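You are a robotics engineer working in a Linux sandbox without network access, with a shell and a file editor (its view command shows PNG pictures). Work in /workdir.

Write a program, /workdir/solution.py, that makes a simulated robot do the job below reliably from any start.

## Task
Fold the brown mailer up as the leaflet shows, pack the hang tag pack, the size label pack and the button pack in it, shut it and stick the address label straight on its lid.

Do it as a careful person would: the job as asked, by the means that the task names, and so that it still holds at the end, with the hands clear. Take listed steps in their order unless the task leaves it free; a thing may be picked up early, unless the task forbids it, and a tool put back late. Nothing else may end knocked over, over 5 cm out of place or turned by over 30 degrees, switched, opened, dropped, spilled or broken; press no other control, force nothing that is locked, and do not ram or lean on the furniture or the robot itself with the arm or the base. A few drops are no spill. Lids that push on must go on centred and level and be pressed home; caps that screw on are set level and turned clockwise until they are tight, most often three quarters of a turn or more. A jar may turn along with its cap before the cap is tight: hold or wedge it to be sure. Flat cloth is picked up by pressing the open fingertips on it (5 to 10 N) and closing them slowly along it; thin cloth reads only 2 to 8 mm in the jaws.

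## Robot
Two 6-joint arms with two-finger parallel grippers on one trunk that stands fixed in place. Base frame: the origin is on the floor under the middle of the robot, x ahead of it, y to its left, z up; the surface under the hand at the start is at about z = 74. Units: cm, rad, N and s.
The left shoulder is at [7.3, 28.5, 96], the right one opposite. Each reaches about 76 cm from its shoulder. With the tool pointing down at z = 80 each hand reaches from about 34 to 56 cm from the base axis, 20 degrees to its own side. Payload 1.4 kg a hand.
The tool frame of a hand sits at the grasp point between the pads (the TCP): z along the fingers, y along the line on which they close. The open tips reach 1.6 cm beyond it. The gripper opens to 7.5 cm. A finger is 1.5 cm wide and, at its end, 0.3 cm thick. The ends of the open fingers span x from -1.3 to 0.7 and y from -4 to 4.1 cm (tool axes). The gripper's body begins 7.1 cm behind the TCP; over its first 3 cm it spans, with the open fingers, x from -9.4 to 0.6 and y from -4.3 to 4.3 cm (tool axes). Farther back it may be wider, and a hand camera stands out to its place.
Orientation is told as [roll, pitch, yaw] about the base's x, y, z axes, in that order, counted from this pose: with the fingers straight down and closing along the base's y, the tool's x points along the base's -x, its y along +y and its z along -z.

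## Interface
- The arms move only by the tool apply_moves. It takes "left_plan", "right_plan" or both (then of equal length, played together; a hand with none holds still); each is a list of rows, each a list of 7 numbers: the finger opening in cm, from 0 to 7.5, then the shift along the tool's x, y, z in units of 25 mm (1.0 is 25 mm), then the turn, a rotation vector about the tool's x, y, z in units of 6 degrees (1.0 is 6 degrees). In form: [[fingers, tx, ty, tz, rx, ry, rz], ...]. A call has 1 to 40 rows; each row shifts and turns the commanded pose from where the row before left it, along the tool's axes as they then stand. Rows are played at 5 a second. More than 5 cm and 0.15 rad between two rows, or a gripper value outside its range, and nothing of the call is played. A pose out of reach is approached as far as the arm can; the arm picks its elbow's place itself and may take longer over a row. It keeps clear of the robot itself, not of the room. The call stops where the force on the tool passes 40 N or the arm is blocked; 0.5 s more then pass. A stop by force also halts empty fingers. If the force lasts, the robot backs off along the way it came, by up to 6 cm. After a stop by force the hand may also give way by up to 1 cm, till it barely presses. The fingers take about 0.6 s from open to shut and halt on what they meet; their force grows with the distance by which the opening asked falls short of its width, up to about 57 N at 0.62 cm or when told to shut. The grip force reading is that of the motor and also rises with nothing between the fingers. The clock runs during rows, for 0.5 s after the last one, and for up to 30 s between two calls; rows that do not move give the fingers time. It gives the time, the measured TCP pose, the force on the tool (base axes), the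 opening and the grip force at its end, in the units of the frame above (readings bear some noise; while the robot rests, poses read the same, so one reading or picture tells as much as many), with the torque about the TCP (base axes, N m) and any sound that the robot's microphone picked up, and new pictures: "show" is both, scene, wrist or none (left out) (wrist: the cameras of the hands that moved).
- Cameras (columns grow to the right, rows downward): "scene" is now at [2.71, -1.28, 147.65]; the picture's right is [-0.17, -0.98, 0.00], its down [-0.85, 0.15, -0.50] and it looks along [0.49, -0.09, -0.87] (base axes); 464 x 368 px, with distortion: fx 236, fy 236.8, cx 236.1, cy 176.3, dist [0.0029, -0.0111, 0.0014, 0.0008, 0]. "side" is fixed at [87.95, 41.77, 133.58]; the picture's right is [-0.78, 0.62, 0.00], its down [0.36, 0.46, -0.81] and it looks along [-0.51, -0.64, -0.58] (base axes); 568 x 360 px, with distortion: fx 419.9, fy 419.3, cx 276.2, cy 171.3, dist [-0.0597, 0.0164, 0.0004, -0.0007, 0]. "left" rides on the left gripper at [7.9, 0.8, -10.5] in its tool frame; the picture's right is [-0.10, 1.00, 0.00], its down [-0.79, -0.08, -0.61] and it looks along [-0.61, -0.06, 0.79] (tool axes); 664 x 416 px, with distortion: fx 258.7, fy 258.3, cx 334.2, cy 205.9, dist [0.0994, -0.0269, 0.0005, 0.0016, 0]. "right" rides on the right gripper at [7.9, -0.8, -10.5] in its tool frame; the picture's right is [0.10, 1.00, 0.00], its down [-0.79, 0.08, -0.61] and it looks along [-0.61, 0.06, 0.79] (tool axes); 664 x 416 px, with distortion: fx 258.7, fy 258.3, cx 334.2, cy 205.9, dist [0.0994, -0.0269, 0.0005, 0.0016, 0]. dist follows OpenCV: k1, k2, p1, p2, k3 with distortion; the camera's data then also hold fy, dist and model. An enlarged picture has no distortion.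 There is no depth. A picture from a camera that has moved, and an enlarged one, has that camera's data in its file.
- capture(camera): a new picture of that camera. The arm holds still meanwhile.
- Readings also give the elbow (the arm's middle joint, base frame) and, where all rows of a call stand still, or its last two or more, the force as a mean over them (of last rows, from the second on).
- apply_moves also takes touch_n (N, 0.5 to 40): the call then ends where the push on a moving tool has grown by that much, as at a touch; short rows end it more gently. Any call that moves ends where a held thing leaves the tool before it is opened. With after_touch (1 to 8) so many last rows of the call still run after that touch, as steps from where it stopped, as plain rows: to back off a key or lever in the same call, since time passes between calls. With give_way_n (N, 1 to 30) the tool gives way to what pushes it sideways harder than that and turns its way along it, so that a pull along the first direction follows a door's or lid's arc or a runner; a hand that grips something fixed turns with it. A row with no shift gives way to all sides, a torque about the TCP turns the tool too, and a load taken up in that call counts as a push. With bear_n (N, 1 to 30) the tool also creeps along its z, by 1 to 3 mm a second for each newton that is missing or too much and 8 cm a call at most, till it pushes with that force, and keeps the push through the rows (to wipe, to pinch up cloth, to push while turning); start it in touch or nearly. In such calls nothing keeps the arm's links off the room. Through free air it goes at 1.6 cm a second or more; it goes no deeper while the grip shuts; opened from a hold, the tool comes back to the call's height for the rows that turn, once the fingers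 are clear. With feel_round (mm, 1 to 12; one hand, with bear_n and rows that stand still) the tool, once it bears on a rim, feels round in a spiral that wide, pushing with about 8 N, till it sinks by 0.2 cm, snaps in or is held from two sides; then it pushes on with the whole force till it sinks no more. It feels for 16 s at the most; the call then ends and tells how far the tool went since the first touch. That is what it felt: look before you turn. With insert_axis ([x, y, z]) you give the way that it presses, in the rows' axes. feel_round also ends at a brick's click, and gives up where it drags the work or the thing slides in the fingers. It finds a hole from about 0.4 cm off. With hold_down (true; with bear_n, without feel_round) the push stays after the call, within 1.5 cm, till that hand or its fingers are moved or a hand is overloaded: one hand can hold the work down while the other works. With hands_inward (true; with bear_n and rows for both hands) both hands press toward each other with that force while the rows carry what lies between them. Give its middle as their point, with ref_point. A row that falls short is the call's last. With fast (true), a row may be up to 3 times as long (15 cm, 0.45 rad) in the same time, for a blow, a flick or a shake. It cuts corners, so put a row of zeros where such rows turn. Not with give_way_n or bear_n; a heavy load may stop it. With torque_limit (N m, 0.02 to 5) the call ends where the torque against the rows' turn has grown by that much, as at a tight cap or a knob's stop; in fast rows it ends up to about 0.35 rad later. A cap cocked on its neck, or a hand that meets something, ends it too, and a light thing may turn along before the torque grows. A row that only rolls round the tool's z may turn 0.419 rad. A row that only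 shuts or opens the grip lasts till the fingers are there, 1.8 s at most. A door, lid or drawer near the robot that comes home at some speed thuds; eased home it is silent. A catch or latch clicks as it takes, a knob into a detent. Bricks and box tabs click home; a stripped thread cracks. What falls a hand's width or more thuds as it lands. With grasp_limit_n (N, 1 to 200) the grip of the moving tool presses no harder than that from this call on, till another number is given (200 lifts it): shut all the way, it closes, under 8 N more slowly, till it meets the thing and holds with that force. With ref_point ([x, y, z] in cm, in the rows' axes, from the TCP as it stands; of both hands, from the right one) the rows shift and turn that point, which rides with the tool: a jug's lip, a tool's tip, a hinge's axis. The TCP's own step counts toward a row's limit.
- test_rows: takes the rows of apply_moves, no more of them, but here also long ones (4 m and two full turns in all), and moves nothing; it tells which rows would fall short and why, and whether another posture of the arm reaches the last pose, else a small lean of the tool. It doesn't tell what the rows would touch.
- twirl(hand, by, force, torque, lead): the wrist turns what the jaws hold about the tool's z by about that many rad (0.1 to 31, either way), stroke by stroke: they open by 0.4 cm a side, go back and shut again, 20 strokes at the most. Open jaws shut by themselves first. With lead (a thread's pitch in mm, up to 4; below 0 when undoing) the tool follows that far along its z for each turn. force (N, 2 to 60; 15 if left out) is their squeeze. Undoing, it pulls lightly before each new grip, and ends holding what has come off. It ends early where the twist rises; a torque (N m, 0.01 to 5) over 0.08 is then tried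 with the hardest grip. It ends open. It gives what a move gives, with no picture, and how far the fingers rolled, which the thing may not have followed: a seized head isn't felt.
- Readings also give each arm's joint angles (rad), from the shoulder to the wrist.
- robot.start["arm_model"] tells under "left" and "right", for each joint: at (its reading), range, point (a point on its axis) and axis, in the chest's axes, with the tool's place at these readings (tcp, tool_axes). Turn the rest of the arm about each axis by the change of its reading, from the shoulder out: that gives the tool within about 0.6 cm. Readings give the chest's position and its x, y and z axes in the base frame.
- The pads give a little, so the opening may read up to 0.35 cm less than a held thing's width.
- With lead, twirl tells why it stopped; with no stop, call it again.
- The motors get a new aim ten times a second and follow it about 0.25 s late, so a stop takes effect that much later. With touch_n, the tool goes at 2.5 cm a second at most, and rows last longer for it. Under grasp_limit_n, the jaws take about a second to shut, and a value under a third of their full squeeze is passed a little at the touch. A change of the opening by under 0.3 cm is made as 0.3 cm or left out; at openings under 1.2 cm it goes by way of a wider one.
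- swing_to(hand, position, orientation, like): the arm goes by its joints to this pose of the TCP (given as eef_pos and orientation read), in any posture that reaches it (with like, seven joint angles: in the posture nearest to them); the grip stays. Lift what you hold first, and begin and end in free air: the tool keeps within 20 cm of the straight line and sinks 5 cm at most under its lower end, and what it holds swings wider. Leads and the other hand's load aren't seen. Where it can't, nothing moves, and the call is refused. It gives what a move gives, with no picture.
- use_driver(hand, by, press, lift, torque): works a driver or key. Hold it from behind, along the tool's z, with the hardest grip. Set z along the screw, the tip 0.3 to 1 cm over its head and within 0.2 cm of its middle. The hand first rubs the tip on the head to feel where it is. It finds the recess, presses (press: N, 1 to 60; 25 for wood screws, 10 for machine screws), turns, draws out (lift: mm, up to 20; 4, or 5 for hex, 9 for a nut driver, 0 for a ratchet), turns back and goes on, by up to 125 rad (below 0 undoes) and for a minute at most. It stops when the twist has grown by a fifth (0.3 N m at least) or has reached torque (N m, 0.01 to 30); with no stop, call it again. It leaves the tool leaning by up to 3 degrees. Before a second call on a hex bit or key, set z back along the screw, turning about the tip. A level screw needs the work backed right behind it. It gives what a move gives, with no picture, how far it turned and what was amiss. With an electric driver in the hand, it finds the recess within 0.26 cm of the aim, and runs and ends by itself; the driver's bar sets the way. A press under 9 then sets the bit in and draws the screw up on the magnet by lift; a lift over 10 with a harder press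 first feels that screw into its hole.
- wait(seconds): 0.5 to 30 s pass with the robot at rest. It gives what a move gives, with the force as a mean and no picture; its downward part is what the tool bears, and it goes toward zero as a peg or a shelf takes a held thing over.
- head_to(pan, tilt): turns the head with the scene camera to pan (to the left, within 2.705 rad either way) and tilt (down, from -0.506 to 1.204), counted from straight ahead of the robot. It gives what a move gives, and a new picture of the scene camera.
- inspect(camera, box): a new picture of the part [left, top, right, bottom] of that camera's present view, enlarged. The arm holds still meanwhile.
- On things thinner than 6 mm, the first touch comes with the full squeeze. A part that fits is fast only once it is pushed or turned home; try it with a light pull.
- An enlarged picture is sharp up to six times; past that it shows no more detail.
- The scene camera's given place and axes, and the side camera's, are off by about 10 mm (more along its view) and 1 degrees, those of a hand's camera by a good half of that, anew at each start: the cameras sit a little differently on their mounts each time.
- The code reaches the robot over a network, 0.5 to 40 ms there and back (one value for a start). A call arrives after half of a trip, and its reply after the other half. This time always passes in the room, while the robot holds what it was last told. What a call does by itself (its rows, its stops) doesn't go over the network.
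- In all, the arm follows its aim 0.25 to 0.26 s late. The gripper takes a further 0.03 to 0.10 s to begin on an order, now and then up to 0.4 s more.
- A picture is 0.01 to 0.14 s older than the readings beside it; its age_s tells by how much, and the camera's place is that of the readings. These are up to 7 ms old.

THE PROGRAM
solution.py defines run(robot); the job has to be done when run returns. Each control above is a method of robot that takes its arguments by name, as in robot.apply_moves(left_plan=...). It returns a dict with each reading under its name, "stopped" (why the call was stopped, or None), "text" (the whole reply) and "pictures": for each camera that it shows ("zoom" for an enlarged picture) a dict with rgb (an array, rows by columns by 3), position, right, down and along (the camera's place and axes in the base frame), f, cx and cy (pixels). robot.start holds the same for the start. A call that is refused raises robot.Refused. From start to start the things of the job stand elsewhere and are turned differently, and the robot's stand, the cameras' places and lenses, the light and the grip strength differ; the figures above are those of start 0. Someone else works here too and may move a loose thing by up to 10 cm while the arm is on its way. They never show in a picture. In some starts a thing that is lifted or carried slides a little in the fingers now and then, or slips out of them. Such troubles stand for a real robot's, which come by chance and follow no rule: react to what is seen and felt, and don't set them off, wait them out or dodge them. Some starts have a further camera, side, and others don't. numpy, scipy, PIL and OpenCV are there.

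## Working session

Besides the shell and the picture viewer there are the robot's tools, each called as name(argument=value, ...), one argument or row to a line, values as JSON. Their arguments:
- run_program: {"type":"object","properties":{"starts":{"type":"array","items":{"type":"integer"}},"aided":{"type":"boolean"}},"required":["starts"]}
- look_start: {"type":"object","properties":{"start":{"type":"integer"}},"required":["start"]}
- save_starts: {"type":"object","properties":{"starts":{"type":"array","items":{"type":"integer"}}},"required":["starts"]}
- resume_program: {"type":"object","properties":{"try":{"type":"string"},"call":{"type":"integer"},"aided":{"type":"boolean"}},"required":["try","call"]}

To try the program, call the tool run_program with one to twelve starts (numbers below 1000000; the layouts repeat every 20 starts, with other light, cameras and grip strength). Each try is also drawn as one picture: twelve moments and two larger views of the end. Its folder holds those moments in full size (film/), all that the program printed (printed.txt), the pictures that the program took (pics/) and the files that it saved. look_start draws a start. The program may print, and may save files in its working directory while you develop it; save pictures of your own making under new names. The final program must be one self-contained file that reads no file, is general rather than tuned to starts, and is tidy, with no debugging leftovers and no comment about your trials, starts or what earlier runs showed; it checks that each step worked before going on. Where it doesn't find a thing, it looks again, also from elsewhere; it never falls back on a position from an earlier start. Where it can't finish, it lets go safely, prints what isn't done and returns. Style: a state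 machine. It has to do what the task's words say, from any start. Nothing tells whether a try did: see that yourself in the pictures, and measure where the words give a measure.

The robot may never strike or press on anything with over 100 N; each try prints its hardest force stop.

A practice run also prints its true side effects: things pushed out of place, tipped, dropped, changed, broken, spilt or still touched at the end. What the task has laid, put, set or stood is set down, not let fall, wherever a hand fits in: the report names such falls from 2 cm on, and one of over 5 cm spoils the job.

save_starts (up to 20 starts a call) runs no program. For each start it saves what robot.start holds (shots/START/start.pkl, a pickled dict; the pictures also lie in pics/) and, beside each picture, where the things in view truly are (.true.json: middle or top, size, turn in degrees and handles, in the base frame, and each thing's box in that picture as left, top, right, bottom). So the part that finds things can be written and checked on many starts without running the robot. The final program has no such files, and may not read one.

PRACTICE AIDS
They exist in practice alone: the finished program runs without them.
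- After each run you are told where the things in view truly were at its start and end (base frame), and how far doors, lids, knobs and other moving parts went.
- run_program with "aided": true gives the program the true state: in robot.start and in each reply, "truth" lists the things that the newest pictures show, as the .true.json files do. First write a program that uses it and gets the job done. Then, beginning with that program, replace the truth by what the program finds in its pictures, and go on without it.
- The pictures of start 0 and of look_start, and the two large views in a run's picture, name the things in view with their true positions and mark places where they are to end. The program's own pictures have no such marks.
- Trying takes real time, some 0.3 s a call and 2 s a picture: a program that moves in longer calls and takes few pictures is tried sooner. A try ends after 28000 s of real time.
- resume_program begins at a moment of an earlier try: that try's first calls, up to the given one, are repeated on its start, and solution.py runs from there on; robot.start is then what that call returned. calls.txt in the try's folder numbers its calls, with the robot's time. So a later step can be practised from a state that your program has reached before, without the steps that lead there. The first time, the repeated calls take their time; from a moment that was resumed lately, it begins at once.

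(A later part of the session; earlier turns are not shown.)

```bash
cd /workdir && cat p1_core.py
```

```text
"""Fold a roll-end mailer, put three packs in it, shut it and stick the address label on its lid.

Lengths are in cm and angles in degrees, except for joint angles and rotation vectors (rad).
The mailer's own frame has its origin on the table under the middle of the base, u towards the
back wall, v to the left and z up.
"""
import re
from collections import Counter
from enum import Enum
from itertools import product
from typing import NamedTuple

import cv2
import numpy as np
from scipy.spatial import cKDTree
from scipy.spatial.transform import Rotation

TABLE = 74.0
PLATFORM_FRONT, PLATFORM_TOP = 15.5, 86.3        # the robot's own shoulder platform
SIDE = {"left": 1, "right": -1}
OTHER = {"left": "right", "right": "left"}
TIP = np.array([0.0, 0.0, 1.6])          # middle of the fingers' ends, in the tool frame
CORNER = np.array([0.6, 0.0, 1.6])       # their corner on the camera's side, where the fingers are straight
PALM = np.array([0.65, 0.0, -6.2])
UP = np.array([0.0, 0.0, 1.0])
FREE = np.zeros(3)


class Trouble(Exception):
    """A step did not work."""


# ---------------------------------------------------------------- geometry

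def vec(*x):
    return np.array(x, float)


def unit(v):
    return np.asarray(v, float) / np.linalg.norm(v)


def rot(w):
    return cv2.Rodrigues(np.asarray(w, float))[0]


def rotvec(R):
    return Rotation.from_matrix(R).as_rotvec()


def cos_sin(deg):
    return np.cos(np.radians(deg)), np.sin(np.radians(deg))


def wrap(deg, period=360.0):
    return (deg + period / 2) % period - period / 2


def yawed(deg):
    return rot(vec(0, 0, np.radians(deg)))


def ahead(deg):
    """Leans a downward tool so that its tip leads towards +x."""
    return rot(vec(0, -np.radians(deg), 0))


def leftward(deg):
    """Leans a downward tool so that its tip leads towards +y."""
    return rot(vec(np.radians(deg), 0, 0))


def down(camera):
    """The tool pointing down, with its camera side facing this compass direction."""
    return yawed(camera) @ np.diag([1.0, -1.0, -1.0])


def tool(h, forward, inward, camera):
    """A tool attitude told for the left hand and mirrored for the right one; inward leans the tip towards the other hand."""
    return ahead(forward) @ leftward(-SIDE[h] * inward) @ down(SIDE[h] * camera)


def block(centre, yaw, size, spacing=np.inf):
    """The corners of an upright block, or a grid of points that fills it."""
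    grid = np.meshgrid(*[np.linspace(-s / 2, s / 2, int(s / spacing) + 2) for s in size])
    return centre + np.stack(grid, -1).reshape(-1, 3) @ yawed(yaw).T


def slopes(f, x, step):
    """A function's value and its derivatives, by central differences."""
    return f(x), np.stack([(f(x + d) - f(x - d)) / (2 * d.sum()) for d in np.diag(step)], 1)


def robust_fit(linearised, start, spread, scales, noise=0.4):
    """Gauss-Newton with a shrinking outlier scale and a Gaussian prior round the start."""
    x = np.array(start, float)
    prior = np.diag(1 / np.asarray(spread, float) ** 2)
    for scale in scales:
        e, J = linearised(x)
        w = 1 / (1 + (e / scale) ** 2) ** 2 / max(noise, 2 * scale) ** 2
        x -= np.linalg.solve(J.T @ (J * w[:, None]) + prior, J.T @ (w * e) + prior @ (x - start))
    return x


def through_pose(residual, pose_of, x):
    """Linearises a residual that depends on x only by way of a camera pose."""
    p, R = pose_of(x)
    e, by_pose = slopes(lambda d: residual(p + d[:3], rot(d[3:]) @ R), np.zeros(6), [0.06] * 3 + [0.002] * 3)
    moved = [pose_of(x + d) for d in np.eye(len(x)) * 1e-4]
    return e, by_pose @ np.array([np.r_[p1 - p, (R1 @ R.T)[[2, 0, 1], [1, 2, 0]]] for p1, R1 in moved]).T / 1e-4


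# ---------------------------------------------------------------- arms

class Arm:
    """One arm's kinematics, with the errors between its motors' readings and its true pose.

    errors: six joint offsets, sag of elbow and wrist, scale of two wrist joints, a shift and a tilt
    of the whole arm, and the shift and turn of the hand camera on its mount.
    """
    JOINTS = [0, 1, 3, 4, 5, 6]
    STRAIGHTEST = 0.6                    # with a straighter elbow the tool's place and force are poorly known
    STIFFNESS = vec(7000, 7500, 7500, 1400, 1100, 1100)      # N cm / rad
    SPREAD = np.r_[np.radians([1.5, 1.0, 1.0, 3.5, 3.5, 3.5, 0.12, 0.25, 0.5, 0.4]), [3.0] * 3, np.radians([1.0] * 2),
                   [0.5] * 3, np.radians([1.2] * 3)]
    USUAL = np.r_[np.radians([0, 0, 0, 0, 0, 0, 0.45, -0.25]), np.zeros(13)]
    # Spheres (x, y, z, radius) that cover a finger, tip first, and the rest of the hand.
    FINGER = np.array([(0, 0.1, 1.1, 0.55), (-0.7, 0.3, -0.4, 1.1), (-0.3, 0.8, -2.5, 1.0), (-2.8, 0.8, -2.5, 1.1),
                       (-0.5, 1.4, -5.3, 1.4), (-4.2, 1.4, -5.2, 1.5), (-8, 1.4, -6.4, 1.5)])
    HAND = np.array([(-1, 3, -8, 1.8), (-1, -3, -8, 1.8), (-7.6, 3, -8, 1.8), (-7.6, -3, -8, 1.8), (-4.4, 0, -9.5, 3.1),
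                     (-4.4, 0, -13, 3.1), (-4.4, 0, -16.6, 3.6), (-8.3, 0, -10, 1.5), (8.6, 0, -11.6, 2.1), (4, 0, -11.8, 0.8)])

    def __init__(self, model, chest):
        self.zero = vec(*model["at"])[self.JOINTS]
        self.limits = np.array(model["range"], float)[self.JOINTS]
        self.points = np.array(model["point"], float)[self.JOINTS] + chest
        self.axes = np.array([unit(model["axis"][j]) for j in self.JOINTS])
        self.tcp = vec(*model["tcp"]) + chest
        self.tool = Rotation.from_matrix(np.array(model["tool_axes"]).T).as_matrix()
        self.errors = np.zeros(len(self.SPREAD))

    def chain(self, q):
        """Tool place and axes, and each joint's point and axis, for an arm without errors."""
        R, t, points, axes = np.eye(3), np.zeros(3), [], []
        for point, axis, angle in zip(self.points, self.axes, q - self.zero):
            points.append(R @ point + t)
            axes.append(R @ axis)
            R = R @ rot(axis * angle)
            t = points[-1] - R @ point
        return R @ self.tcp + t, R @ self.tool, np.array(points), np.array(axes)

    def bend(self, q, errors):
        """What the true joint angles have over the motors' ones."""
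        p, R, points, axes = self.chain(q)
        masses = np.array([(points[2] + points[3]) / 2, points[3], points[4], p + R @ vec(-4, 0, -11)])
        load = [np.cross(masses[j - 2:] - points[j], -UP) @ axes[j] @ vec(0.1, 0.04, 0.04, 0.08)[j - 2:] for j in (2, 3)]
        wrist = errors[7] * load[1] + errors[8] * (q[3] - 0.6)
        return errors[:6] + vec(0, 0, errors[6] * load[0], wrist, errors[9] * (q[4] - 1.57), 0)

    def true_chain(self, q, errors):
        p, R, points, axes = self.chain(q + self.bend(q, errors) if errors.any() else q)
        tilt = rot(np.r_[errors[13:15], 0])
        shift = errors[10:13] + self.points[0] - tilt @ self.points[0]
        return tilt @ p + shift, tilt @ R, points @ tilt.T + shift, axes @ tilt.T

    def true_pose(self, q, errors=None):
        return self.true_chain(q, self.errors if errors is None else errors)[:2]

    def drift(self):
        """How far the wrist truly is from where the robot reckons it, with the hand over the middle of the table."""
        q = self.solve(vec(36, self.points[0, 1] / 4, TABLE), ahead(15) @ down(180), vec(0, 0.5, 1.3, 1, 1.57, 0))[0]
        return self.true_chain(q, self.errors)[2][3] - self.chain(q)[2][3]

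    def spheres(self, q, g, tips=True, errors=None):
        """Centres and radii of spheres that cover the hand and the forearm."""
        p, R, points, axes = self.true_chain(q, self.errors if errors is None else errors)
        finger = self.FINGER[0 if tips else 3:] + (0, g / 2, 0, 0)
        hand = np.vstack([self.HAND, finger, finger * (1, -1, 1, 1)])
        motor = p + R @ self.HAND[6, :3] - 6.5 * axes[4]
        forearm = np.linspace(points[3], points[2], 5)
        return np.vstack([p + hand[:, :3] @ R.T, motor, forearm]), np.r_[hand[:, 3], 3.6, 4.6, [3.8] * 4]

    def platform_room(self, q):
        """How far the robot reckons an aim to be from its own platform; it holds back one that comes within a centimetre."""
        centres, radii = self.spheres(q, 7.5, errors=0 * self.errors)
        return (np.maximum(centres[:, 0] - PLATFORM_FRONT, centres[:, 2] - PLATFORM_TOP) - radii).min()

    def give_per_newton(self, q, part=TIP):
        """How far each joint's aim has to lead for a force at a part of the tool."""
        p, R, points, axes = self.chain(q)
        return np.cross(axes, p + R @ part - points) / self.STIFFNESS[:, None]

    def solve(self, p, R, seed, errors=None):
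        """Motor angles that put the true tool at a pose, and by how far they miss it (cm)."""
        best = None
        for q in (seed, vec(*seed[:3], 0.5, 1.57, 1.2), vec(*seed[:3], 0.5, 1.57, -1.2)):
            for _ in range(40):
                here, turned, points, axes = self.true_chain(q, self.errors if errors is None else errors)
                miss = np.r_[p - here, 20 * rotvec(R @ turned.T)]
                if np.linalg.norm(miss) < 0.005:
                    return q, 0.0
                J = np.r_[np.cross(axes, here - points).T, 20 * axes.T]
                dq = np.linalg.solve(J.T @ J + np.eye(6), J.T @ miss)
                q = np.clip(q + dq / max(1, np.abs(dq).max() / 0.4), *self.limits.T)
            if best is None or np.linalg.norm(miss) < best[1] - 0.1:
                best = q, np.linalg.norm(miss)
        return best


class Stop(NamedTuple):
    """A true tool pose with the fingers' opening and the force (N) that a part of it is to exert there. None keeps either."""
    p: np.ndarray
    R: np.ndarray
    g: float = None
    push: np.ndarray = FREE
    part: np.ndarray = TIP


class Hands:
    """Moves both tools through stops. The joints are springs: aim = where a hand should be + give, which makes its push."""

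    def __init__(self, robot):
        self.robot, self.last = robot, robot.start
        self.arm = {h: Arm(robot.start["arm_model"][h], vec(*robot.start["chest position"])) for h in SIDE}
        self.opening = {h: min(7.5, self.last[h + "_grip_width"]) for h in SIDE}
        self.want, self.give, self.sent, self.clicks, self.moved_last = {}, {}, {}, 0, "right"
        for h in SIDE:
            self.resync(h)

    def resync(self, h):
        self.want[h], self.give[h], self.sent[h] = self.joints(h), np.zeros(6), self.reading(h)

    def settle(self, h):
        """Counts on from where the hand has got to, under the strain that it now has."""
        q = self.joints(h)
        self.want[h], self.give[h] = q, self.want[h] + self.give[h] - q

    def joints(self, h):
        """The motors' angles, taken from the pose reading, which has less noise than theirs."""
        arm, read = self.arm[h], vec(*self.last[h + "_joint angles"])[Arm.JOINTS]
        q, miss = arm.solve(*self.reading(h), read, 0 * arm.errors)
        return q if miss < 0.05 else read

    def reading(self, h):
        turn = Rotation.from_euler("xyz", self.last[h + "_orientation"]).as_matrix()
        return vec(*self.last[h + "_eef_pos"]), turn @ down(180)

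    def pose(self, h):
        return self.arm[h].true_pose(self.joints(h))

    def goal(self, h):
        return self.arm[h].true_pose(self.want[h])

    def width(self, h):
        return self.last[h + "_grip_width"]

    def force(self, h):
        """The force that the tip exerts, by how far the joints give."""
        q = self.joints(h)
        return np.linalg.lstsq(self.arm[h].give_per_newton(q), self.want[h] + self.give[h] - q, rcond=None)[0]

    def leeway(self, h, stop, margin=0.05):
        """How much nearer to the platform a stop might be; far below zero if the joints, less a margin, do not reach it."""
        arm = self.arm[h]
        q, miss = arm.solve(stop.p, stop.R, self.want[h])
        if miss > 0.05 or min(np.abs(arm.limits - q[:, None]).min(), q[2] - arm.STRAIGHTEST) < margin:
            return -100.0
        return arm.platform_room(q + arm.give_per_newton(q, stop.part) @ stop.push) - 1

    def reaches(self, h, stop, margin=0.05):
        return self.leeway(h, stop, margin) > 0

    def solve(self, h, p, R, seed):
        q, miss = self.arm[h].solve(p, R, seed)
        if miss > 1.0:
            raise Trouble(f"the {h} hand does not reach {np.round(p, 1)}")
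        return q

    def move(self, step=2.0, turn=7.0, show="none", options=None, **ways):
        """Straight lines from stop to stop; both hands' lists are played side by side."""
        ways = {h: way if isinstance(way, list) else [way] for h, way in ways.items()}
        tracks = {h: [(self.want[h], self.give[h], self.opening[h])] for h in ways}
        for stops in zip(*ways.values()):
            legs, count = {}, 1
            for h, (p, R, g, push, part) in zip(ways, stops):
                q, give, opening = tracks[h][-1]
                p0, R0 = self.arm[h].true_pose(q)
                more = 0 * give if push is None else self.arm[h].give_per_newton(self.arm[h].solve(p, R, q)[0], part) @ push - give
                legs[h] = p0, R0, p - p0, rotvec(R0.T @ R), give, more, opening if g is None else g
                need = max(np.linalg.norm(p - p0) / step, np.degrees(np.linalg.norm(legs[h][3])) / turn, abs(more).max() / 0.03)
                count = max(count, int(np.ceil(need - 0.05)))
            for h, (p0, R0, shift, swing, give, more, g) in legs.items():
                for k in np.arange(1, count + 1) / count:
                    tracks[h].append((self.solve(h, p0 + k * shift, R0 @ rot(k * swing), tracks[h][-1][0]), give + k * more, g))
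        return self.play(tracks, show, options)

    def swing(self, h, route, g):
        """Goes through free air by the joints, from one set of motor angles to the next."""
        self.play({h: [(self.want[h], self.give[h], g)] + [(q, np.zeros(6), g) for q in route]})
        self.anchor(h)

    def anchor(self, h):
        """Tells the robot a free hand's aim in absolute terms, since it shifts the aim of a hand that was held back."""
        p, R = self.arm[h].chain(self.want[h])[:2]
        try:
            self.last = self.robot.swing_to(hand=h, position=p.tolist(), like=np.insert(self.want[h], 2, 0).tolist(),
                                            orientation=Rotation.from_matrix(R @ down(180).T).as_euler("xyz").tolist())
        except self.robot.Refused:
            return
        self.sent[h] = p, R
        if self.last["stopped"]:
            self.resync(h)

    def play(self, tracks, show="none", options=None):
        """Has lists of (motor angles, give, opening) played.

        Card slipping past a finger ends a call, and so does a row that the robot holds back; the rest is then played anew.
        """
        self.moved_last = next(iter(tracks))
        while len(tracks[self.moved_last]) > 1:
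            aims = {h: (self.want[h], self.give[h], self.opening[h]) for h in SIDE}
            rows, poses, heads_for = self.rows(tracks)
            for i in range(0, len(heads_for), 40):
                plans = {h + "_plan": rows[h][i:i + 40] for h in rows}
                self.last = self.robot.apply_moves(show=show if i + 40 >= len(heads_for) else "none", **plans, **(options or {}))
                self.clicks += self.last["text"].count("click")
                short = re.findall(r"(left|right) hand out of reach.*?row (\d+):.*?short by ([\d.]+) cm and ([\d.]+) rad", self.last["text"])
                if self.last["stopped"] or short:
                    break
            else:
                break
            if self.last["stopped"]:
                for h in SIDE:
                    self.resync(h)
                if "left the tool" not in self.last["stopped"]:
                    raise Trouble(self.last["stopped"])
                point = heads_for[i + int(re.search(r"row (\d+)", self.last["stopped"])[1]) - 1]
                tracks = {h: tracks[h][point:] if h in tracks else [aims[h]] * (heads_for[-1] + 1 - point) for h in SIDE}
            else:
                row = i + int(short[0][1]) - 1
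                missing = {h: float(cm) + 20 * float(rad) for h, _, cm, rad in short}
                for h, track in tracks.items():
                    self.cut_short(h, *poses[h][row:row + 2], missing.get(h, 0), track[heads_for[row]])
                if max(missing.values()) > 2.5:
                    raise Trouble(f"the {max(missing, key=missing.get)} hand is held back")
                tracks = {h: track[heads_for[row] + 1:] for h, track in tracks.items()}
            tracks = {h: [(self.want[h], self.give[h], 0)] + track for h, track in tracks.items()}
        return self.last

    def cut_short(self, h, start, end, missing, point):
        """Counts on from the aim at which the robot left a row."""
        (p, R), (q, self.give[h], self.opening[h]) = start, point
        shift, turn = end[0] - p, rotvec(R.T @ end[1])
        done = max(0, 1 - missing / (np.linalg.norm(shift) + 20 * np.linalg.norm(turn) + 1e-6))
        self.sent[h] = p + done * shift, R @ rot(done * turn)
        self.want[h] = self.arm[h].solve(*self.sent[h], q + self.give[h], 0 * self.arm[h].errors)[0] - self.give[h]

    def rows(self, tracks):
        """For each hand the rows and the aims between them, and for each row the point of the tracks that it heads for."""
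        rows, poses, heads_for = {h: [] for h in tracks}, {h: [self.sent[h]] for h in tracks}, []
        for i in range(1, len(tracks[self.moved_last])):
            for count in range(1, 200):
                legs = {h: self.leg(h, track[i - 1], track[i], count) for h, track in tracks.items()}
                if all(np.linalg.norm(row[1:4]) < 1.7 and np.linalg.norm(row[4:]) < 1.4 for leg, _ in legs.values() for row in leg):
                    break
            heads_for += [i] * count
            for h, (leg, aims) in legs.items():
                rows[h] += leg
                poses[h] += aims
                self.sent[h], (self.want[h], self.give[h], self.opening[h]) = aims[-1], tracks[h][i]
        return rows, poses, heads_for

    def leg(self, h, start, end, count):
        aims = [self.arm[h].chain(q)[:2] for q in np.linspace(start[0] + start[1], end[0] + end[1], count + 1)[1:]]
        return [np.r_[end[2], R0.T @ (p - p0) / 2.5, np.degrees(rotvec(R0.T @ R)) / 6].tolist()
                for (p0, R0), (p, R) in zip([self.sent[h]] + aims, aims)], aims

    def rest(self, h, g=None, rows=2, show="none", options=None):
        """Stands still, to work the fingers or to let the arm settle."""
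        return self.play({h: [(self.want[h], self.give[h], self.opening[h] if g is None else g)] * (rows + 1)}, show, options)
```

```bash
cd /workdir && cat p4_fold.py
```

```text
# ---------------------------------------------------------------- folding

def moment(stiffness, angle, rest=-np.inf):
    """What a crease holds against being bent to an angle (N cm): it is a spring until it yields."""
    return stiffness * np.clip(angle - rest, 0, 0.4 * angle + 9.6)


def sprung_back(angle):
    """Where a crease comes to rest after it was bent to an angle."""
    return 0.6 * (angle - 16)


def landing(stop):
    """The stops that bring a hand down slowly, since a bump counts as a high force."""
    hovering = [stop._replace(p=stop.p + up * UP, push=FREE) for up in (1.2, 0.8, 0.5, 0.25, 0)]
    return hovering + [stop._replace(push=share * stop.push) for share in (0.15, 0.35, 1)]


class Folder(Bench):
    """The hands' work on the mailer. Each step leaves in self.folds what it expects the creases to be."""

    # ---- holding and letting go

    def press_on(self, h, spot, R, force):
        self.travel(h, self.at((*spot, 5), R, 0, CORNER))
        self.move(h, landing(self.at((*spot, CARD), R, 0, CORNER, -force * UP)))

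    def lift_off(self, h, up=8, out=0):
        p, R = self.hands.goal(h)
        self.move(h, [Stop(p + shift, R) for shift in (FREE, 1.5 * UP, vec(0, SIDE[h] * out, up))])

    def pinch_wall(self, h, force=10):
        """Takes a finished side wall between the fingers and presses it on the table."""
        def astride(z, g, n=0):
            return self.at((1 - 0.7 * (z - 3), 8.5 * SIDE[h], z), ahead(35) @ down(180), g, TIP, -n * UP)

        self.travel(h, astride(10, 3.5))
        self.move(h, astride(3, 3.5))
        self.hands.rest(h, 0)
        self.holding[h] = astride(3, 0, force)
        self.move(h, self.holding[h])

    def off_hold(self):
        """The shift (x, y) and the turn that take a held box to where both hands have room at it."""
        return self.work_place() - (1, 0, 3) - vec(*self.centre[:2], self.yaw)

    def shift_hold(self, h):
        """Slides the box that a hand holds back to its place; by an ear it cannot be turned."""
        most = vec(3, 3, 12 * self.locked(h))
        stop, (*shift, turn) = self.holding[h], np.clip(self.off_hold(), -most, most)
        self.holding[h] = stop._replace(p=self.centre + (*shift, 0) + yawed(turn) @ (stop.p - self.centre), R=yawed(turn) @ stop.R)
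        self.move(h, [stop._replace(push=-2 * UP)] + [self.holding[h]._replace(push=-2 * UP)] * 2 + [self.holding[h]], step=1, turn=3)
        self.centre, self.yaw = self.centre + (*shift, 0), self.yaw + turn

    def let_go(self, h, back=9):
        hands = self.hands
        p, R = hands.pose(h)
        self.holding.pop(h, None)
        self.move(h, Stop(p, R))
        hands.rest(h, min(7.5, max(3.0, hands.width(h) + 1)), options=dict(grasp_limit_n=200))
        while back > 1 and not hands.reaches(h, Stop(p - back * R[:, 2], R)):
            back -= 1
        self.move(h, Stop(p - back * R[:, 2], R))

    def press_ridge(self, h):
        """Holds the box down with the fingertips astride the outer corner of a side wall."""
        s, R = SIDE[h], tool(h, 8, 55, 180)
        upper = vec(0, np.sign(R[2, 1]) * 0.65, 1.6)
        stops = [self.at((-1, s * (8.25 + out), WALL_TOP + up), R, 1.3, upper, n * vec(0, -0.12 * s, -1))
                 for up, out, n in ((4, 4, 0), (0.5, 2, 0), (0.4, -0.2, 0), (0, -0.2, 3), (0, 0, 16))]
        self.travel(h, stops[0])
        self.move(h, stops[1:])

    # ---- flaps that lie on the table

    def stroke(self, h, flap, choices, out, length, angle, most_lean):
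        """One fingertip stands on the card behind a crease. The other closes on the flap's edge and takes it up as the hand leans back.

        choices are pairs of a point on the crease and a tool attitude, the squarest first, which a flat flap needs.
        Gives the angle at which the flap is to come to rest.
        """
        hands, out, obstacles = self.hands, vec(*out, 0), self.obstacles(but=flap)
        axis, flat = np.cross(out, UP), angle < 8
        press = -(18 if flat else 13) * UP
        reach, height = length * vec(*cos_sin(angle))

        def heel(g):
            return vec(0.6, -np.sign(R[:, 1] @ out) * g / 2, 1.6)

        def stand(lean, g, push=FREE, up=0.0, asked=None):
            return self.at(foot + up * UP, rot(axis * np.radians(lean)) @ R, asked or g, heel(g), push)

        def footing():
            return vec(*self.where(h, heel(hands.width(h)))[:2], CARD)

        def by_leaning(base, asked):
            stops = []
            for lean in np.r_[[1, 5, 9, 13] if flat else [1, 7, 13], np.linspace(13, most_lean, (most_lean - 13) // 8 + 2)[1:]]:
                c, s = cos_sin(lean)
                inward, downward = (np.interp(lean, [17, 40], x) for x in ([5, 2.5], [18, 12])) if flat else (2, 13)
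                span = base * c + np.sqrt(max(1, length ** 2 - (base * s + height) ** 2))
                stops.append(stand(lean, span, -downward * UP - inward * out, asked=asked))
            return stops, lean, angle + lean

        def by_closing(base):
            top = min(most_lean, 45, np.degrees(np.arcsin(min(1, (length - 1.5) / max(base, 0.1)))))
            peak, stops = min(168, 90 + top + np.degrees(np.arcsin(min(1, base * cos_sin(top)[0] / length)))), []
            for a in np.linspace(angle, peak, int(abs(peak - angle) / 8) + 2):
                lean = np.interp(a, [angle, 130, 150, 170], [0, top, top, top - 15 * (base > length - 0.3)])
                c, s = cos_sin(a - lean)
                span = base * cos_sin(lean)[0] + length * c if c > 0 else base * cos_sin(a)[1] / s
                stops.append(stand(lean, np.clip(span + 0.25, 1.25, 7.5), press - 3 * out * (a > 90)))
            return stops, lean, peak

        leans, behind = range(most_lean, 24, -5), min(7.1 - reach, length + 0.3)
        plans = list(product(choices, leans[:-1])) if flat else [(choice, lean) for lean in leans for choice in choices]
        for needed, (choice, most_lean) in product((0.2, -1), plans):
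            crease, R = vec(*choice[0], CARD), choice[1]
            foot = crease - behind * out
            stops, lean, _ = by_leaning(behind, 7.5) if angle < 31 else by_closing(behind)
            if self.room_at(h, [stand(lean, 7.5, press), stand(-4, 7.5, press - 3 * out)] + stops[::-2], obstacles) > needed:
                break
        else:
            raise Trouble(f"there is no room to raise the {flap} flap")
        tilt, footed, squeeze = (-4.5, press - 5 * out, 10) if flat else (-3, press - 3 * out, 7)
        self.travel(h, self.eased(h, stand(-4, 7.5, up=height + 3)))
        self.move(h, landing(stand(tilt - 1, 7.5, footed)) + [stand(tilt, 7.5, footed)] * 2)
        foot = footing()
        behind = (crease - foot) @ out
        asked = behind + reach - 1.8
        if angle < 31:
            self.move(h, [stand(tilt + a, 7.1, footed, asked=asked) for a in np.linspace(0, 1.5, 6)], options=dict(grasp_limit_n=squeeze))
            foot = footing()
            if angle > 12 and hands.width(h) < asked + 0.6:
                angle = max(31, np.degrees(np.arccos(np.clip((hands.width(h) - behind) / length, 0, 1))))
        stops, lean, peak = by_leaning(hands.width(h) - reach, asked) if angle < 31 else by_closing(behind)
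        self.move(h, stops + stops[-1:] * 2, turn=8.2, options=dict(grasp_limit_n=squeeze if angle < 31 else 16))
        foot = footing()
        self.move(h, [stand(lean, g, -12 * UP) for g in np.linspace(hands.width(h), 7.5, 4)[[1, 2, 3, 3]]], options=dict(grasp_limit_n=200))
        foot = footing()
        self.move(h, [stand(lean, 7.5), stand(lean, 7.5, up=1.5), self.eased(h, stand(lean / 2, 7.5, up=length + 2.5))], turn=8.2)
        return max(angle, sprung_back(peak))

    def crease_inner_wall(self, h):
        s, top = SIDE[h], self.folds[h + " top"]
        choices = [((-1, 15.45 * s), ahead(forward) @ down(180)) for forward in (8, 2, 15)]
        self.folds[h + " inner"] = self.stroke(h, h + " inner", choices, (0, s), 6.3, top + self.folds[h + " inner"], 55) - top

    def fold_back_ear(self, side):
        name, s = side + " back ear", SIDE[side]
        choices = [((8.3, 8.5 * s), ahead(forward) @ down(180)) for forward in (3, 7, 11, 15, 22, 30)]
        self.folds[name] = self.stroke("right", name, choices, (0, s), 5.15, self.folds[name], 50 if self.folds[name] < 31 else 40)

    def raise_front(self):
        choices = [((-5.67, v), leftward(skew) @ down(270)) for skew in (4, 12, 25) for v in (-3.5, 3.5)]
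        self.folds["front"] = self.stroke("right", "front", choices, (-1, 0), 6.18, self.folds["front"], 50)

    # ---- flaps that stand

    def set_front(self):
        """Pushes the front wall over with the back of a shut finger until its ears give, so that it stays upright."""
        def pushing(angle, load, off=(0, 0, 0)):
            Q, t = self.frame("front", {"front": angle})
            outward, normal = -Q[:, 0], Q[:, 2]
            R = ahead(np.interp(angle, [60, 75, 115], [10, 20, 38])) @ leftward(10) @ down(270)
            s = np.sign(R[:, 1] @ (normal - outward))
            flank = R @ vec(0, -s * 0.19, 0.98)
            flank = unit(flank * (1, 0, 1))
            tip = Q @ vec(-11.85, -4, 0) + t + 1.2 * (flank if flank @ normal < 0 else -outward)
            return self.at(tip + off, R, 0, vec(0, s * 0.22, 1.6), load * moment(0.374, angle) / (5 if angle > 70 else 6.18) * normal)

        start = self.folds["front"]
        self.press_on("left", (3, 6), tool("left", 20, 30, 130), 15)
        self.travel("right", pushing(start, 0, (-2, 0, 4)))
        self.move("right", [pushing(start, 0, (back, 0, 0)) for back in (-1.5, -0.7, 0)]
                  + [pushing(a, 1) for a in (72, 80, 90, 100, 110, 118, 124, 128, 131, 133) if a > start])
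        for loads in ((1.2, 1.4, 1.7, 2), (2.3, 2.6, 2.9, 3.2, 3.2, 3.2)):
            self.move("right", [pushing(133 + 3.5 * load, load) for load in loads])
        self.move("right", [pushing(*x) for x in ((138, 2), (133, 1), (120, 0.7), (100, 0.4), (80, 0), (70, 0), (70, 0, (0, 0, 5)))])
        self.folds.update({"front": 84, "left front ear": -8, "right front ear": -8})
        self.lift_off("left")

    def fold_front_ear(self, h):
        """Pinches the ear from above and turns it right round."""
        hands, s, name = self.hands, SIDE[h], h + " front ear"

        def pinching(angle, g=None, up=0.0):
            Q, t = self.frame(name, {name: angle})
            z, x = Q[:, 0], -s * Q[:, 1]
            return self.at(Q @ vec(-9.07 - up, 12.2 * s, CARD / 2) + t, np.c_[x, np.cross(z, x), z], g, CORNER)

        self.press_on(OTHER[h], (1, -13 * s), tool(OTHER[h], 10, 25, 180), 15)
        start = first = self.folds[name]
        while first < start + 45 and not hands.reaches(h, pinching(first), 0.04):
            first += 2
        R = pinching(first).R
        above, astride = (Stop(stop.p + (stop.R - R) @ CORNER, R, 4) for stop in (pinching(start, up=6), pinching(start)))
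        self.travel(h, above)
        self.move(h, [astride, pinching(first, 3), pinching(first + 3, 0)])
        hands.rest(h, 0)
        self.move(h, [pinching(a) for a in [*np.arange(first + 10, 166, 12), 166, 166, *np.linspace(166, 88, 7)]])
        hands.rest(h, 2.5, rows=1)
        self.move(h, pinching(88, 2.5, 7))
        self.folds[name] = 86
        self.lift_off(OTHER[h])

    def crease_outer_wall(self, h):
        """Pinches the raised inner wall and takes the outer wall up by it."""
        hands, s = self.hands, SIDE[h]
        start, top, rest = self.folds[h + " outer"], self.folds[h + " top"], self.folds[h + " inner"]

        def pinching(outer, inner, g=None, up=0.0, load=0):
            folds = {h + " outer": outer, h + " inner": inner - top}
            (Q, t), R = self.frame(h + " inner", folds), leftward(-s * (90 - outer - inner)) @ ahead(forward) @ down(180)
            push = load * moment(0.255, outer, start) / 6.5 * self.frame(h + " outer", folds)[0][:, 2]
            return self.at(Q @ vec(0, 19.4 * s, CARD / 2) + t - up * R[:, 2], R, g, CORNER, push)

        def approach():
            stop, R = pinching(start, top + rest), pinching(start, steep).R
            return [Stop(stop.p + (stop.R - R) @ CORNER - back * R[:, 2], R, 4) for back in (5, 0)]

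        things, rooms = cKDTree(np.vstack([self.feeder_points(), self.pack_points()])), {}
        for steep, forward in product((max(top + rest, 55 - start), max(top + rest, 63 - start)), (15, 21, 27, 33)):
            rooms[steep, forward] = min(0.4, self.room_at(h, approach() + [pinching(90, 25, load=1), pinching(46, 36, 3, 7)], things))
        steep, forward = max(rooms, key=rooms.get)
        above, astride = approach()
        self.press_on(OTHER[h], (0, -3 * s), tool(OTHER[h], 10, 32, 180), 15)
        self.travel(h, above)
        self.move(h, [astride, pinching(start, steep, 3), pinching(start, steep, 0)])
        hands.rest(h, 0)
        self.move(h, [pinching(a, np.interp(a, [40, 90], [steep, 25]), load=1) for a in [*np.arange(start + 10, 90, 10), 90, 90]])
        self.move(h, [pinching(*x) for x in ((75, 28), (60, 32), (46, 36))])
        hands.rest(h, 3, rows=1)
        self.move(h, pinching(46, 36, 3, 7))
        self.folds[h + " outer"] = 42
        self.lift_off(OTHER[h])

    def hold_back_up(self):
        """Cranks the back wall up by its ears, hand over hand; the left hand then keeps it up and the box down.

        While both hands have an ear they take the mailer farther out, where the side walls can be pressed.
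        The ear is held a little open, which keeps the left wrist out of the right one's way.
        """
        hands = self.hands

        def take_ear(h):
            name = h + " back ear"
            riding = self.frame(name, {name: 90})[0].T @ ahead(3) @ down(180)

            def pinching(angle, g=None, back=0.0, press=0.0, ear=self.folds[name]):
                Q, t = self.frame(name, {"back": angle, name: ear})
                return self.at(Q @ (vec(9.3, 10.3 * SIDE[h], CARD / 2) - back * riding[:, 2]) + t, Q @ riding, g, TIP, -press * UP)

            self.travel(h, pinching(self.folds["back"], 4, 7))
            self.move(h, pinching(self.folds["back"], 4))
            hands.rest(h, 0, rows=1)
            return pinching

        right = take_ear("right")
        self.move("right", [right(a, press=1.5) for a in np.linspace(self.folds["back"], 46, 7)])
        self.folds["back"] = 46
        left = take_ear("left")
        self.centre, self.yaw = vec(*self.work_place()[:2] - (1, 0), TABLE), 0.0
        hands.move(step=1, turn=3, left=[left(46, press=1)] * 2, right=[right(46, press=1)] * 2)
        self.move("right", right(46, 0))
        hands.rest("right", 3, rows=1)
        self.move("right", right(46, 3, 8))
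        self.travel("right", PARKED["right"])
        held = left(86, press=8, ear=78)
        tip, edge = yawed(self.yaw) @ leftward(2.5) @ yawed(-self.yaw), self.world((0, 8.83, 0.1))
        self.holding["left"] = held._replace(p=edge + tip @ (held.p - edge), R=tip @ held.R)
        self.move("left", [left(a, press=2) for a in np.linspace(46, 86, 7)] + [held, self.holding["left"]])
        self.folds["back"] = 86

    def let_back_down(self):
        """Lowers the held back wall to where it rests before letting go, since springing back it would tip the mailer over."""
        (p, R), (Q0, t0) = self.hands.pose("left"), self.frame("back", {})
        frames = [self.frame("back", {"back": a}) for a in np.linspace(self.folds["back"], 40, 8)]
        self.move("left", [self.at(Q @ Q0.T @ (self.local(p) - t0) + t, Q @ Q0.T @ yawed(-self.yaw) @ R, 0, FREE, -2 * UP) for Q, t in frames])
        self.folds["back"] = 43
        self.let_go("left")

    def roll_wall(self, h):
        """One fingertip rolls the inner wall over the ears while the other backs the outer wall; then the palm presses the tabs home.

        As the outer wall rises the fingertip keeps sliding towards the inner wall's free edge, so that its friction helps.
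        """
        hands, s, forward = self.hands, SIDE[h], ahead(46) @ down(180)
        outer0, top0 = self.folds[h + " outer"], self.folds[h + " top"]
        rest = top0 + self.folds[h + " inner"]

        def rolling(outer, top, bend, g=None, radius=4.3, off=0.0, load=1):
            top, bend = max(top, top0), max(bend, np.interp(outer, [outer0, 85], [rest, rest + 20]))
            folds = {h + " outer": outer, h + " top": top, h + " inner": bend - top}
            (Q, t), (P, c) = self.frame(h + " inner", folds), self.frame(h + " outer", folds)
            lead = Q @ vec(2.7, s * (15.81 + radius), 0) + t
            across = lead - (P @ vec(2.7, s * 11.4, -0.1) + c)
            lean = np.clip(np.degrees(np.arctan2(across[2], -s * across[1])), 2, np.interp(outer, [45, 85], [38, 54]))
            g = g or np.clip(across @ P[:, 2] / cos_sin(lean + outer - 90)[0], np.clip(np.linalg.norm(across), 1.3, 5), 7.5)
            closing = np.clip((bend - 125) / 30, 0, 1)
            push = (1 - closing) * moment(0.24, bend - top, rest - top0 - 3) / radius * Q[:, 2] + (outer > 85) * vec(0.3, -1.5 * s, -2 * closing)
            return self.at(lead - off * Q[:, 2], leftward(-s * lean) @ forward, g, vec(0.3, -s * g / 2, 1.6), load * push)

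        def raising(share, **how):
            outer, top, bend, radius = (a + share * (b - a) for a, b in ((outer0, 85), (0, 8), (rest, 68), (3.2, 4.3)))
            return rolling(outer, top, bend, min(7.5, 1.6 + 8 * share), radius, **how)

        def astride(z, g, force=0, u=2.7):
            return self.at((u, s * 8.45, z), forward, g, TIP, -force * UP)._replace(part=PALM)

        clear, hands.clicks = raising(0, off=2, load=0), 0
        self.travel(h, clear._replace(p=clear.p + yawed(self.yaw) @ vec(-3, 2 * s, 7)))
        self.move(h, [clear._replace(p=clear.p + yawed(self.yaw) @ vec(-2, 1.5 * s, 2)), clear, raising(0, load=0)])
        self.move(h, [raising(share) for share in np.linspace(0.1, 1, 10)] + [rolling(88, 10, 84, 7.5), rolling(89, 12, 100)])
        if np.linalg.norm(hands.pose(h)[0] - hands.goal(h)[0]) > 2.2:
            raise Trouble(f"the {h} wall does not go over the ears")
        self.move(h, [rolling(*x) for x in ((89, 12, 116), (89, 12, 130), (89, 18, 144), (90, 32, 157), (90, 48, 172))])
        if hands.width(h) > 3.5:
            raise Trouble(f"the {h} wall does not fold between the fingers")
        self.move(h, [astride(2.2, 1.3, 6), astride(1.9, 1.3, 12), astride(1.9, 1.3, 12)])
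        try:
            home = self.seat_tabs(h)
        except Trouble:
            home = hands.clicks >= 2
            self.move(OTHER[h], self.holding[OTHER[h]])
        self.folds.update(zip((h + " outer", h + " top", h + " inner"), (90, 85, 95) if home else (52, 36, 75)))
        self.move(h, [Stop(*hands.pose(h), 1.3, -3 * UP, PALM), astride(2.7, 1.3)], options=dict(grasp_limit_n=200))
        self.move(h, [astride(2.7, 3 if home else 7)] * 3 + [astride(11, None, u=-4.3)])

    def seat_tabs(self, h):
        """With the palm on the wall's top, the hand rolls until its inner fingertip holds the tabs over their slots.

        It then presses and rolls back little by little, which takes the friction off until they click in.
        """
        hands = self.hands

        def press(force, roll):
            p, R = hands.pose(h)
            rolled = yawed(self.yaw) @ leftward(SIDE[h] * roll) @ ahead(46) @ down(180)
            self.move(h, [Stop(p + (R - rolled) @ PALM, rolled, 1.3, -force * UP, PALM)] * 3)
            return np.linalg.norm(hands.last[h + "_contact_force"])

        for light, most, firm, least in ((4, 7.5, 27, 6), (4, 7.5, 29, 0), (8, 7.5, 30, 0), (3, 10.5, 31, 0)):
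            if hands.clicks >= 2:
                break
            for roll in (0, most / 2, most):
                press(light, roll)
            force, felt = 20, press(20, most)
            for roll in [most, *np.arange(most, least - 1, -1.5), least]:
                if hands.clicks >= 2:
                    break
                force += min(0.7 * (firm - felt), 6, firm + 1 - force)
                felt = press(force, roll)
        return hands.clicks >= 2

    # ---- the lid

    def crease_wings(self):
        """Both hands pinch the lid's wings and turn them in, one after the other."""
        c, s = cos_sin(48)

        def pinching(h, angle, g=None, back=0.0, turn=0.0):
            z, x = vec(-c, -SIDE[h] * s, 0), vec(-s, SIDE[h] * c, 0)
            Q, t = self.frame(h + " wing", {h + " wing": angle})
            R = Q @ leftward(SIDE[h] * turn) @ np.c_[x, np.cross(z, x), z]
            return self.at(Q @ (vec(19.37, SIDE[h] * 11.56, CARD / 2) - back * z) + t, R, g)

        def both(angles, *how):
            self.hands.move(**{h: [pinching(h, a, *how) for a in angles[h]] for h in SIDE})

        start, rest = {h: self.folds[h + " wing"] for h in SIDE}, sprung_back(120)
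        for h in SIDE:
            self.travel(h, pinching(h, start[h], 4, 5, 12))
        both({h: [start[h]] for h in SIDE}, 4)
        both({h: [start[h]] * 4 for h in SIDE}, 0)
        both({"left": np.linspace(start["left"], 90, 11).clip(None, 30), "right": np.linspace(start["right"], 132, 11).clip(None, 120)})
        both({"left": [30] * 6, "right": np.linspace(120, 50, 6)})
        both({"left": np.linspace(36, 132, 9).clip(None, 120), "right": [50] * 9})
        both({"left": np.linspace(120, rest, 5), "right": np.linspace(50, rest, 5)})
        both({h: [rest] * 2 for h in SIDE}, 2.5)
        both({h: [rest] for h in SIDE}, 2.5, 6)
        self.folds.update({h + " wing": rest for h in SIDE})

    def flatten_wings(self):
        """With one finger behind the lid, each hand wipes its wing round and pinches it flat, so that it stays square."""
        Q, t = self.frame("lid", {"back": 88})

        def wiping(h, angle, slack, load=1.0, out=0.0, up=0.0, radius=4.2):
            rest = self.folds[h + " wing"]
            c, s = cos_sin(rest if angle is None else angle)
            depth = radius * s - CARD / 2 * c + CARD / 2
            g = np.clip(depth + slack, 0, 7.5)
            point = Q @ vec(18.97 + up, SIDE[h] * (7.66 + radius * c + CARD / 2 * s + out), depth - max(g, 0.6) / 2) + t
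            push = load * moment(0.22, angle or 0, rest) / radius * s
            return self.at(point, tool(h, 5 + 2 * up, 55, 90), g, vec(-0.55, 0, 1.6), vec(0, -SIDE[h] * push, 0))

        def both(steps, **how):
            self.hands.move(**{h: [wiping(h, *step) for step in steps] for h in SIDE}, **how)

        for h in SIDE:
            self.travel(h, wiping(h, None, 2.5, 0, 5, 4))
        both([(None, 2.5, 0, 2.5), (None, 2.5, 0)])
        both([step for step in ((75, 2.3), (90, 2), (105, 1.8), (118, 1.5), (130, 1.1), (140, 0.7)) if step[0] > self.folds["left wing"]])
        both([(150, 0.3, 0.7), (160, 0, 0.3), (170, -2, 0)], options=dict(grasp_limit_n=15))
        both([(172, -2, 0)] * 6)
        both([(164, 0.3, 0), (152, 0.6, 0.3), (138, 0.9, 0.3), (125, 1.2, 0, 0, 0, 5), (115, 1.2, 0, 1, 0, 6.6)], options=dict(grasp_limit_n=200))
        both([(90, 1.2, 0, 3, 0, 6.2), (90, 1.2, 0, 6, 3, 6.2)])
        self.folds.update({h + " wing": 90 for h in SIDE})

    def crease_tuck(self):
        """Pinches the tuck flap from above and bends it forward."""
        hands, lid0, tuck0 = self.hands, self.folds["lid"], self.folds["tuck"]

        def pinching(lid, tuck, lean, g=0.0, off=-CARD / 2, up=0.0):
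            Q, t = self.frame("tuck", {"lid": lid, "tuck": max(tuck, tuck0)})
            R = ahead(lean) @ down(270)
            return self.at(Q @ vec(26.85 + up, 0, -off) + t, R, g, vec(0, np.sign(R[0, 1]) * g / 2, 1.6))

        top = 85
        while top > 60 and not hands.reaches("right", pinching(-15, top, top - 15), 0.06):
            top -= 3
        self.press_ridge("left")
        self.travel("right", pinching(lid0, 0, 35, 4, 2, 4))
        self.move("right", [pinching(lid0, *x) for x in ((0, 30, 4, 1.8), (8, 28, 2.5, 0.6), (16, 26, 1.2, 0.2), (25, 25))])
        hands.rest("right", 0)
        bends = (-5, 36), (-9, 47), (-13, 58), (-15, top), (-15, top), (-9, 55), (-3, 45), (0, 36)
        self.move("right", [pinching(lid, tuck, lid + tuck) for lid, tuck in bends])
        self.move("right", [pinching(0, 36, 36, 4, 1.85, up) for up in (0, 0, 3)])
        self.folds["tuck"] = 33
        self.lift_off("left", 4, 4)

    def shut_lid(self):
        """The front fingertip curls the tuck flap in and draws the lid down; the rear one lands on the lid and presses it home."""
        span, v, rear = 5.4, 1.5, np.sign(down(270)[0, 1])
        lid0, tuck0 = self.folds["lid"], self.folds["tuck"]

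        def curling(lid, tuck, clear=0.0, lean=None, load=1, off=0.0, radius=3.7):
            folds = {"back": 90, "lid": lid, "tuck": tuck}
            (Q, t), (L, e) = self.frame("tuck", folds), self.frame("lid", folds)
            front = Q @ vec(22.95 + radius, v, -off) + t
            along, _, depth = L.T @ (front - e)
            along -= np.sqrt(max(0, span ** 2 - (depth + clear) ** 2))
            (c, s), on_tuck = cos_sin(tuck), moment(0.33, tuck, tuck0) / radius
            lacking = moment(0.65, lid, lid0) - on_tuck * (radius + 11 * c)
            push = on_tuck * Q[:, 2] + (lacking / max(11 * s, 5) * Q[:, 0] if clear else lacking / (along - 11.97) * L[:, 2])
            if lean is None:
                lean = np.degrees(np.arctan2(*(L @ vec(along, v, -clear) + e - front)[[2, 0]]))
            return self.at(front, ahead(lean) @ down(270), span, vec(0, -rear * span / 2, 1.6), load * push)

        def pressing(lid, force, lean=-2, g=7.5, off=0.0):
            L, e = self.frame("lid", {"back": 90, "lid": lid})
            return self.at(L @ vec(17.4, v, -off) + e, ahead(lean) @ down(270), g, vec(0, rear * g / 2, 1.6), force * L[:, 2])

        self.press_ridge("left")
        if self.tucked():
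            self.travel("right", pressing(lid0, 0, off=4))
            self.move("right", [pressing(lid, 0) for lid in np.arange(lid0 - 12, lid0 + 8, 3).clip(None, 92)])
        else:
            self.travel("right", curling(lid0, tuck0, 1, 30, 0, 2, 6.2))
            self.move("right", [curling(lid0, tuck0, 1, 28, 0, 1.5), curling(lid0, tuck0, 1, 24, 0, 0.2)]
                      + [curling(max(lid, lid0), max(tuck, tuck0 + more), 1, lean) for lid, tuck, more, lean in ((14, 45, 8, 20), (28, 55, 14, 16))])
            curl = [(36, 65, 1, 14), (39, 78, 1.2), (41, 90, 1), (42, 100, 0.7), (43, 108, 0.3), (45, 113), (49, 114), (53, 114), (58, 114), (63, 113), (68, 111)]
            self.steer("right", [curling(*x) for x in curl] + [curling(71, 109, radius=3.2)] + [curling(73, 107, radius=2.9)] * 3)
            self.move("right", [pressing(*x) for x in ((74, 8, 12, 6.1), (75, 8, 10, 6.5), (76, 8, 7, 7), (77, 8, 3), (77, 8, 3))])
        self.move("right", [pressing(*x) for x in ((79, 8), (83, 9), (83, 9), (89, 11), (89, 11), (92, 16), (92, 16), (92, 16)) if x[0] > min(lid0, 88)])
        self.move("right", [pressing(90, 0), pressing(88, 0, off=3), pressing(88, 0, off=8)])
        self.folds.update({"lid": 91, "tuck": 88})
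        self.lift_off("left", 4, 4)

    def tucked(self):
        """Whether the end of the tuck flap is behind the front wall."""
        Q, t = self.frame("tuck", {})
        u, _, z = Q @ vec(28.45, 0, 0) + t
        return u > -6.5 and z < 5.5 or self.folds["lid"] > 80 and self.folds["tuck"] > 75

    def lid_gap(self):
        """By how many degrees the lid rises towards the front."""
        return 180 - self.folds["back"] - self.folds["lid"]

    def raise_lid(self):
        """Bends a lid that has sprung half open back up, with the back of a shut finger against its flap's edge."""
        def lifting(lid, load=1.0, off=(0, 0, 0)):
            (Q, t), R = self.frame("tuck", {"back": 90, "lid": lid}), ahead(np.interp(lid, [-20, 40], [25, 42])) @ down(270)
            return self.at(Q @ vec(28.45, 0, CARD) + t + off, R, 0, vec(0, np.sign(R[0, 1]) * 0.65, -0.6), vec(1.5 * load, 0, 0))

        start = self.folds["lid"]
        self.press_ridge("left")
        self.travel("right", lifting(start, 0, (-4, 0, 3)))
        self.move("right", [lifting(start, 0, (-1.5, 0, -0.5))] + [lifting(lid) for lid in [*np.arange(start, -24, -9), -24, -24]])
        self.move("right", [lifting(lid, 0) for lid in (-12, 0, 12, 20)] + [lifting(20, 0, (-3, 0, 4))])
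        self.folds["lid"] = 2
        self.lift_off("left", 4, 4)
```

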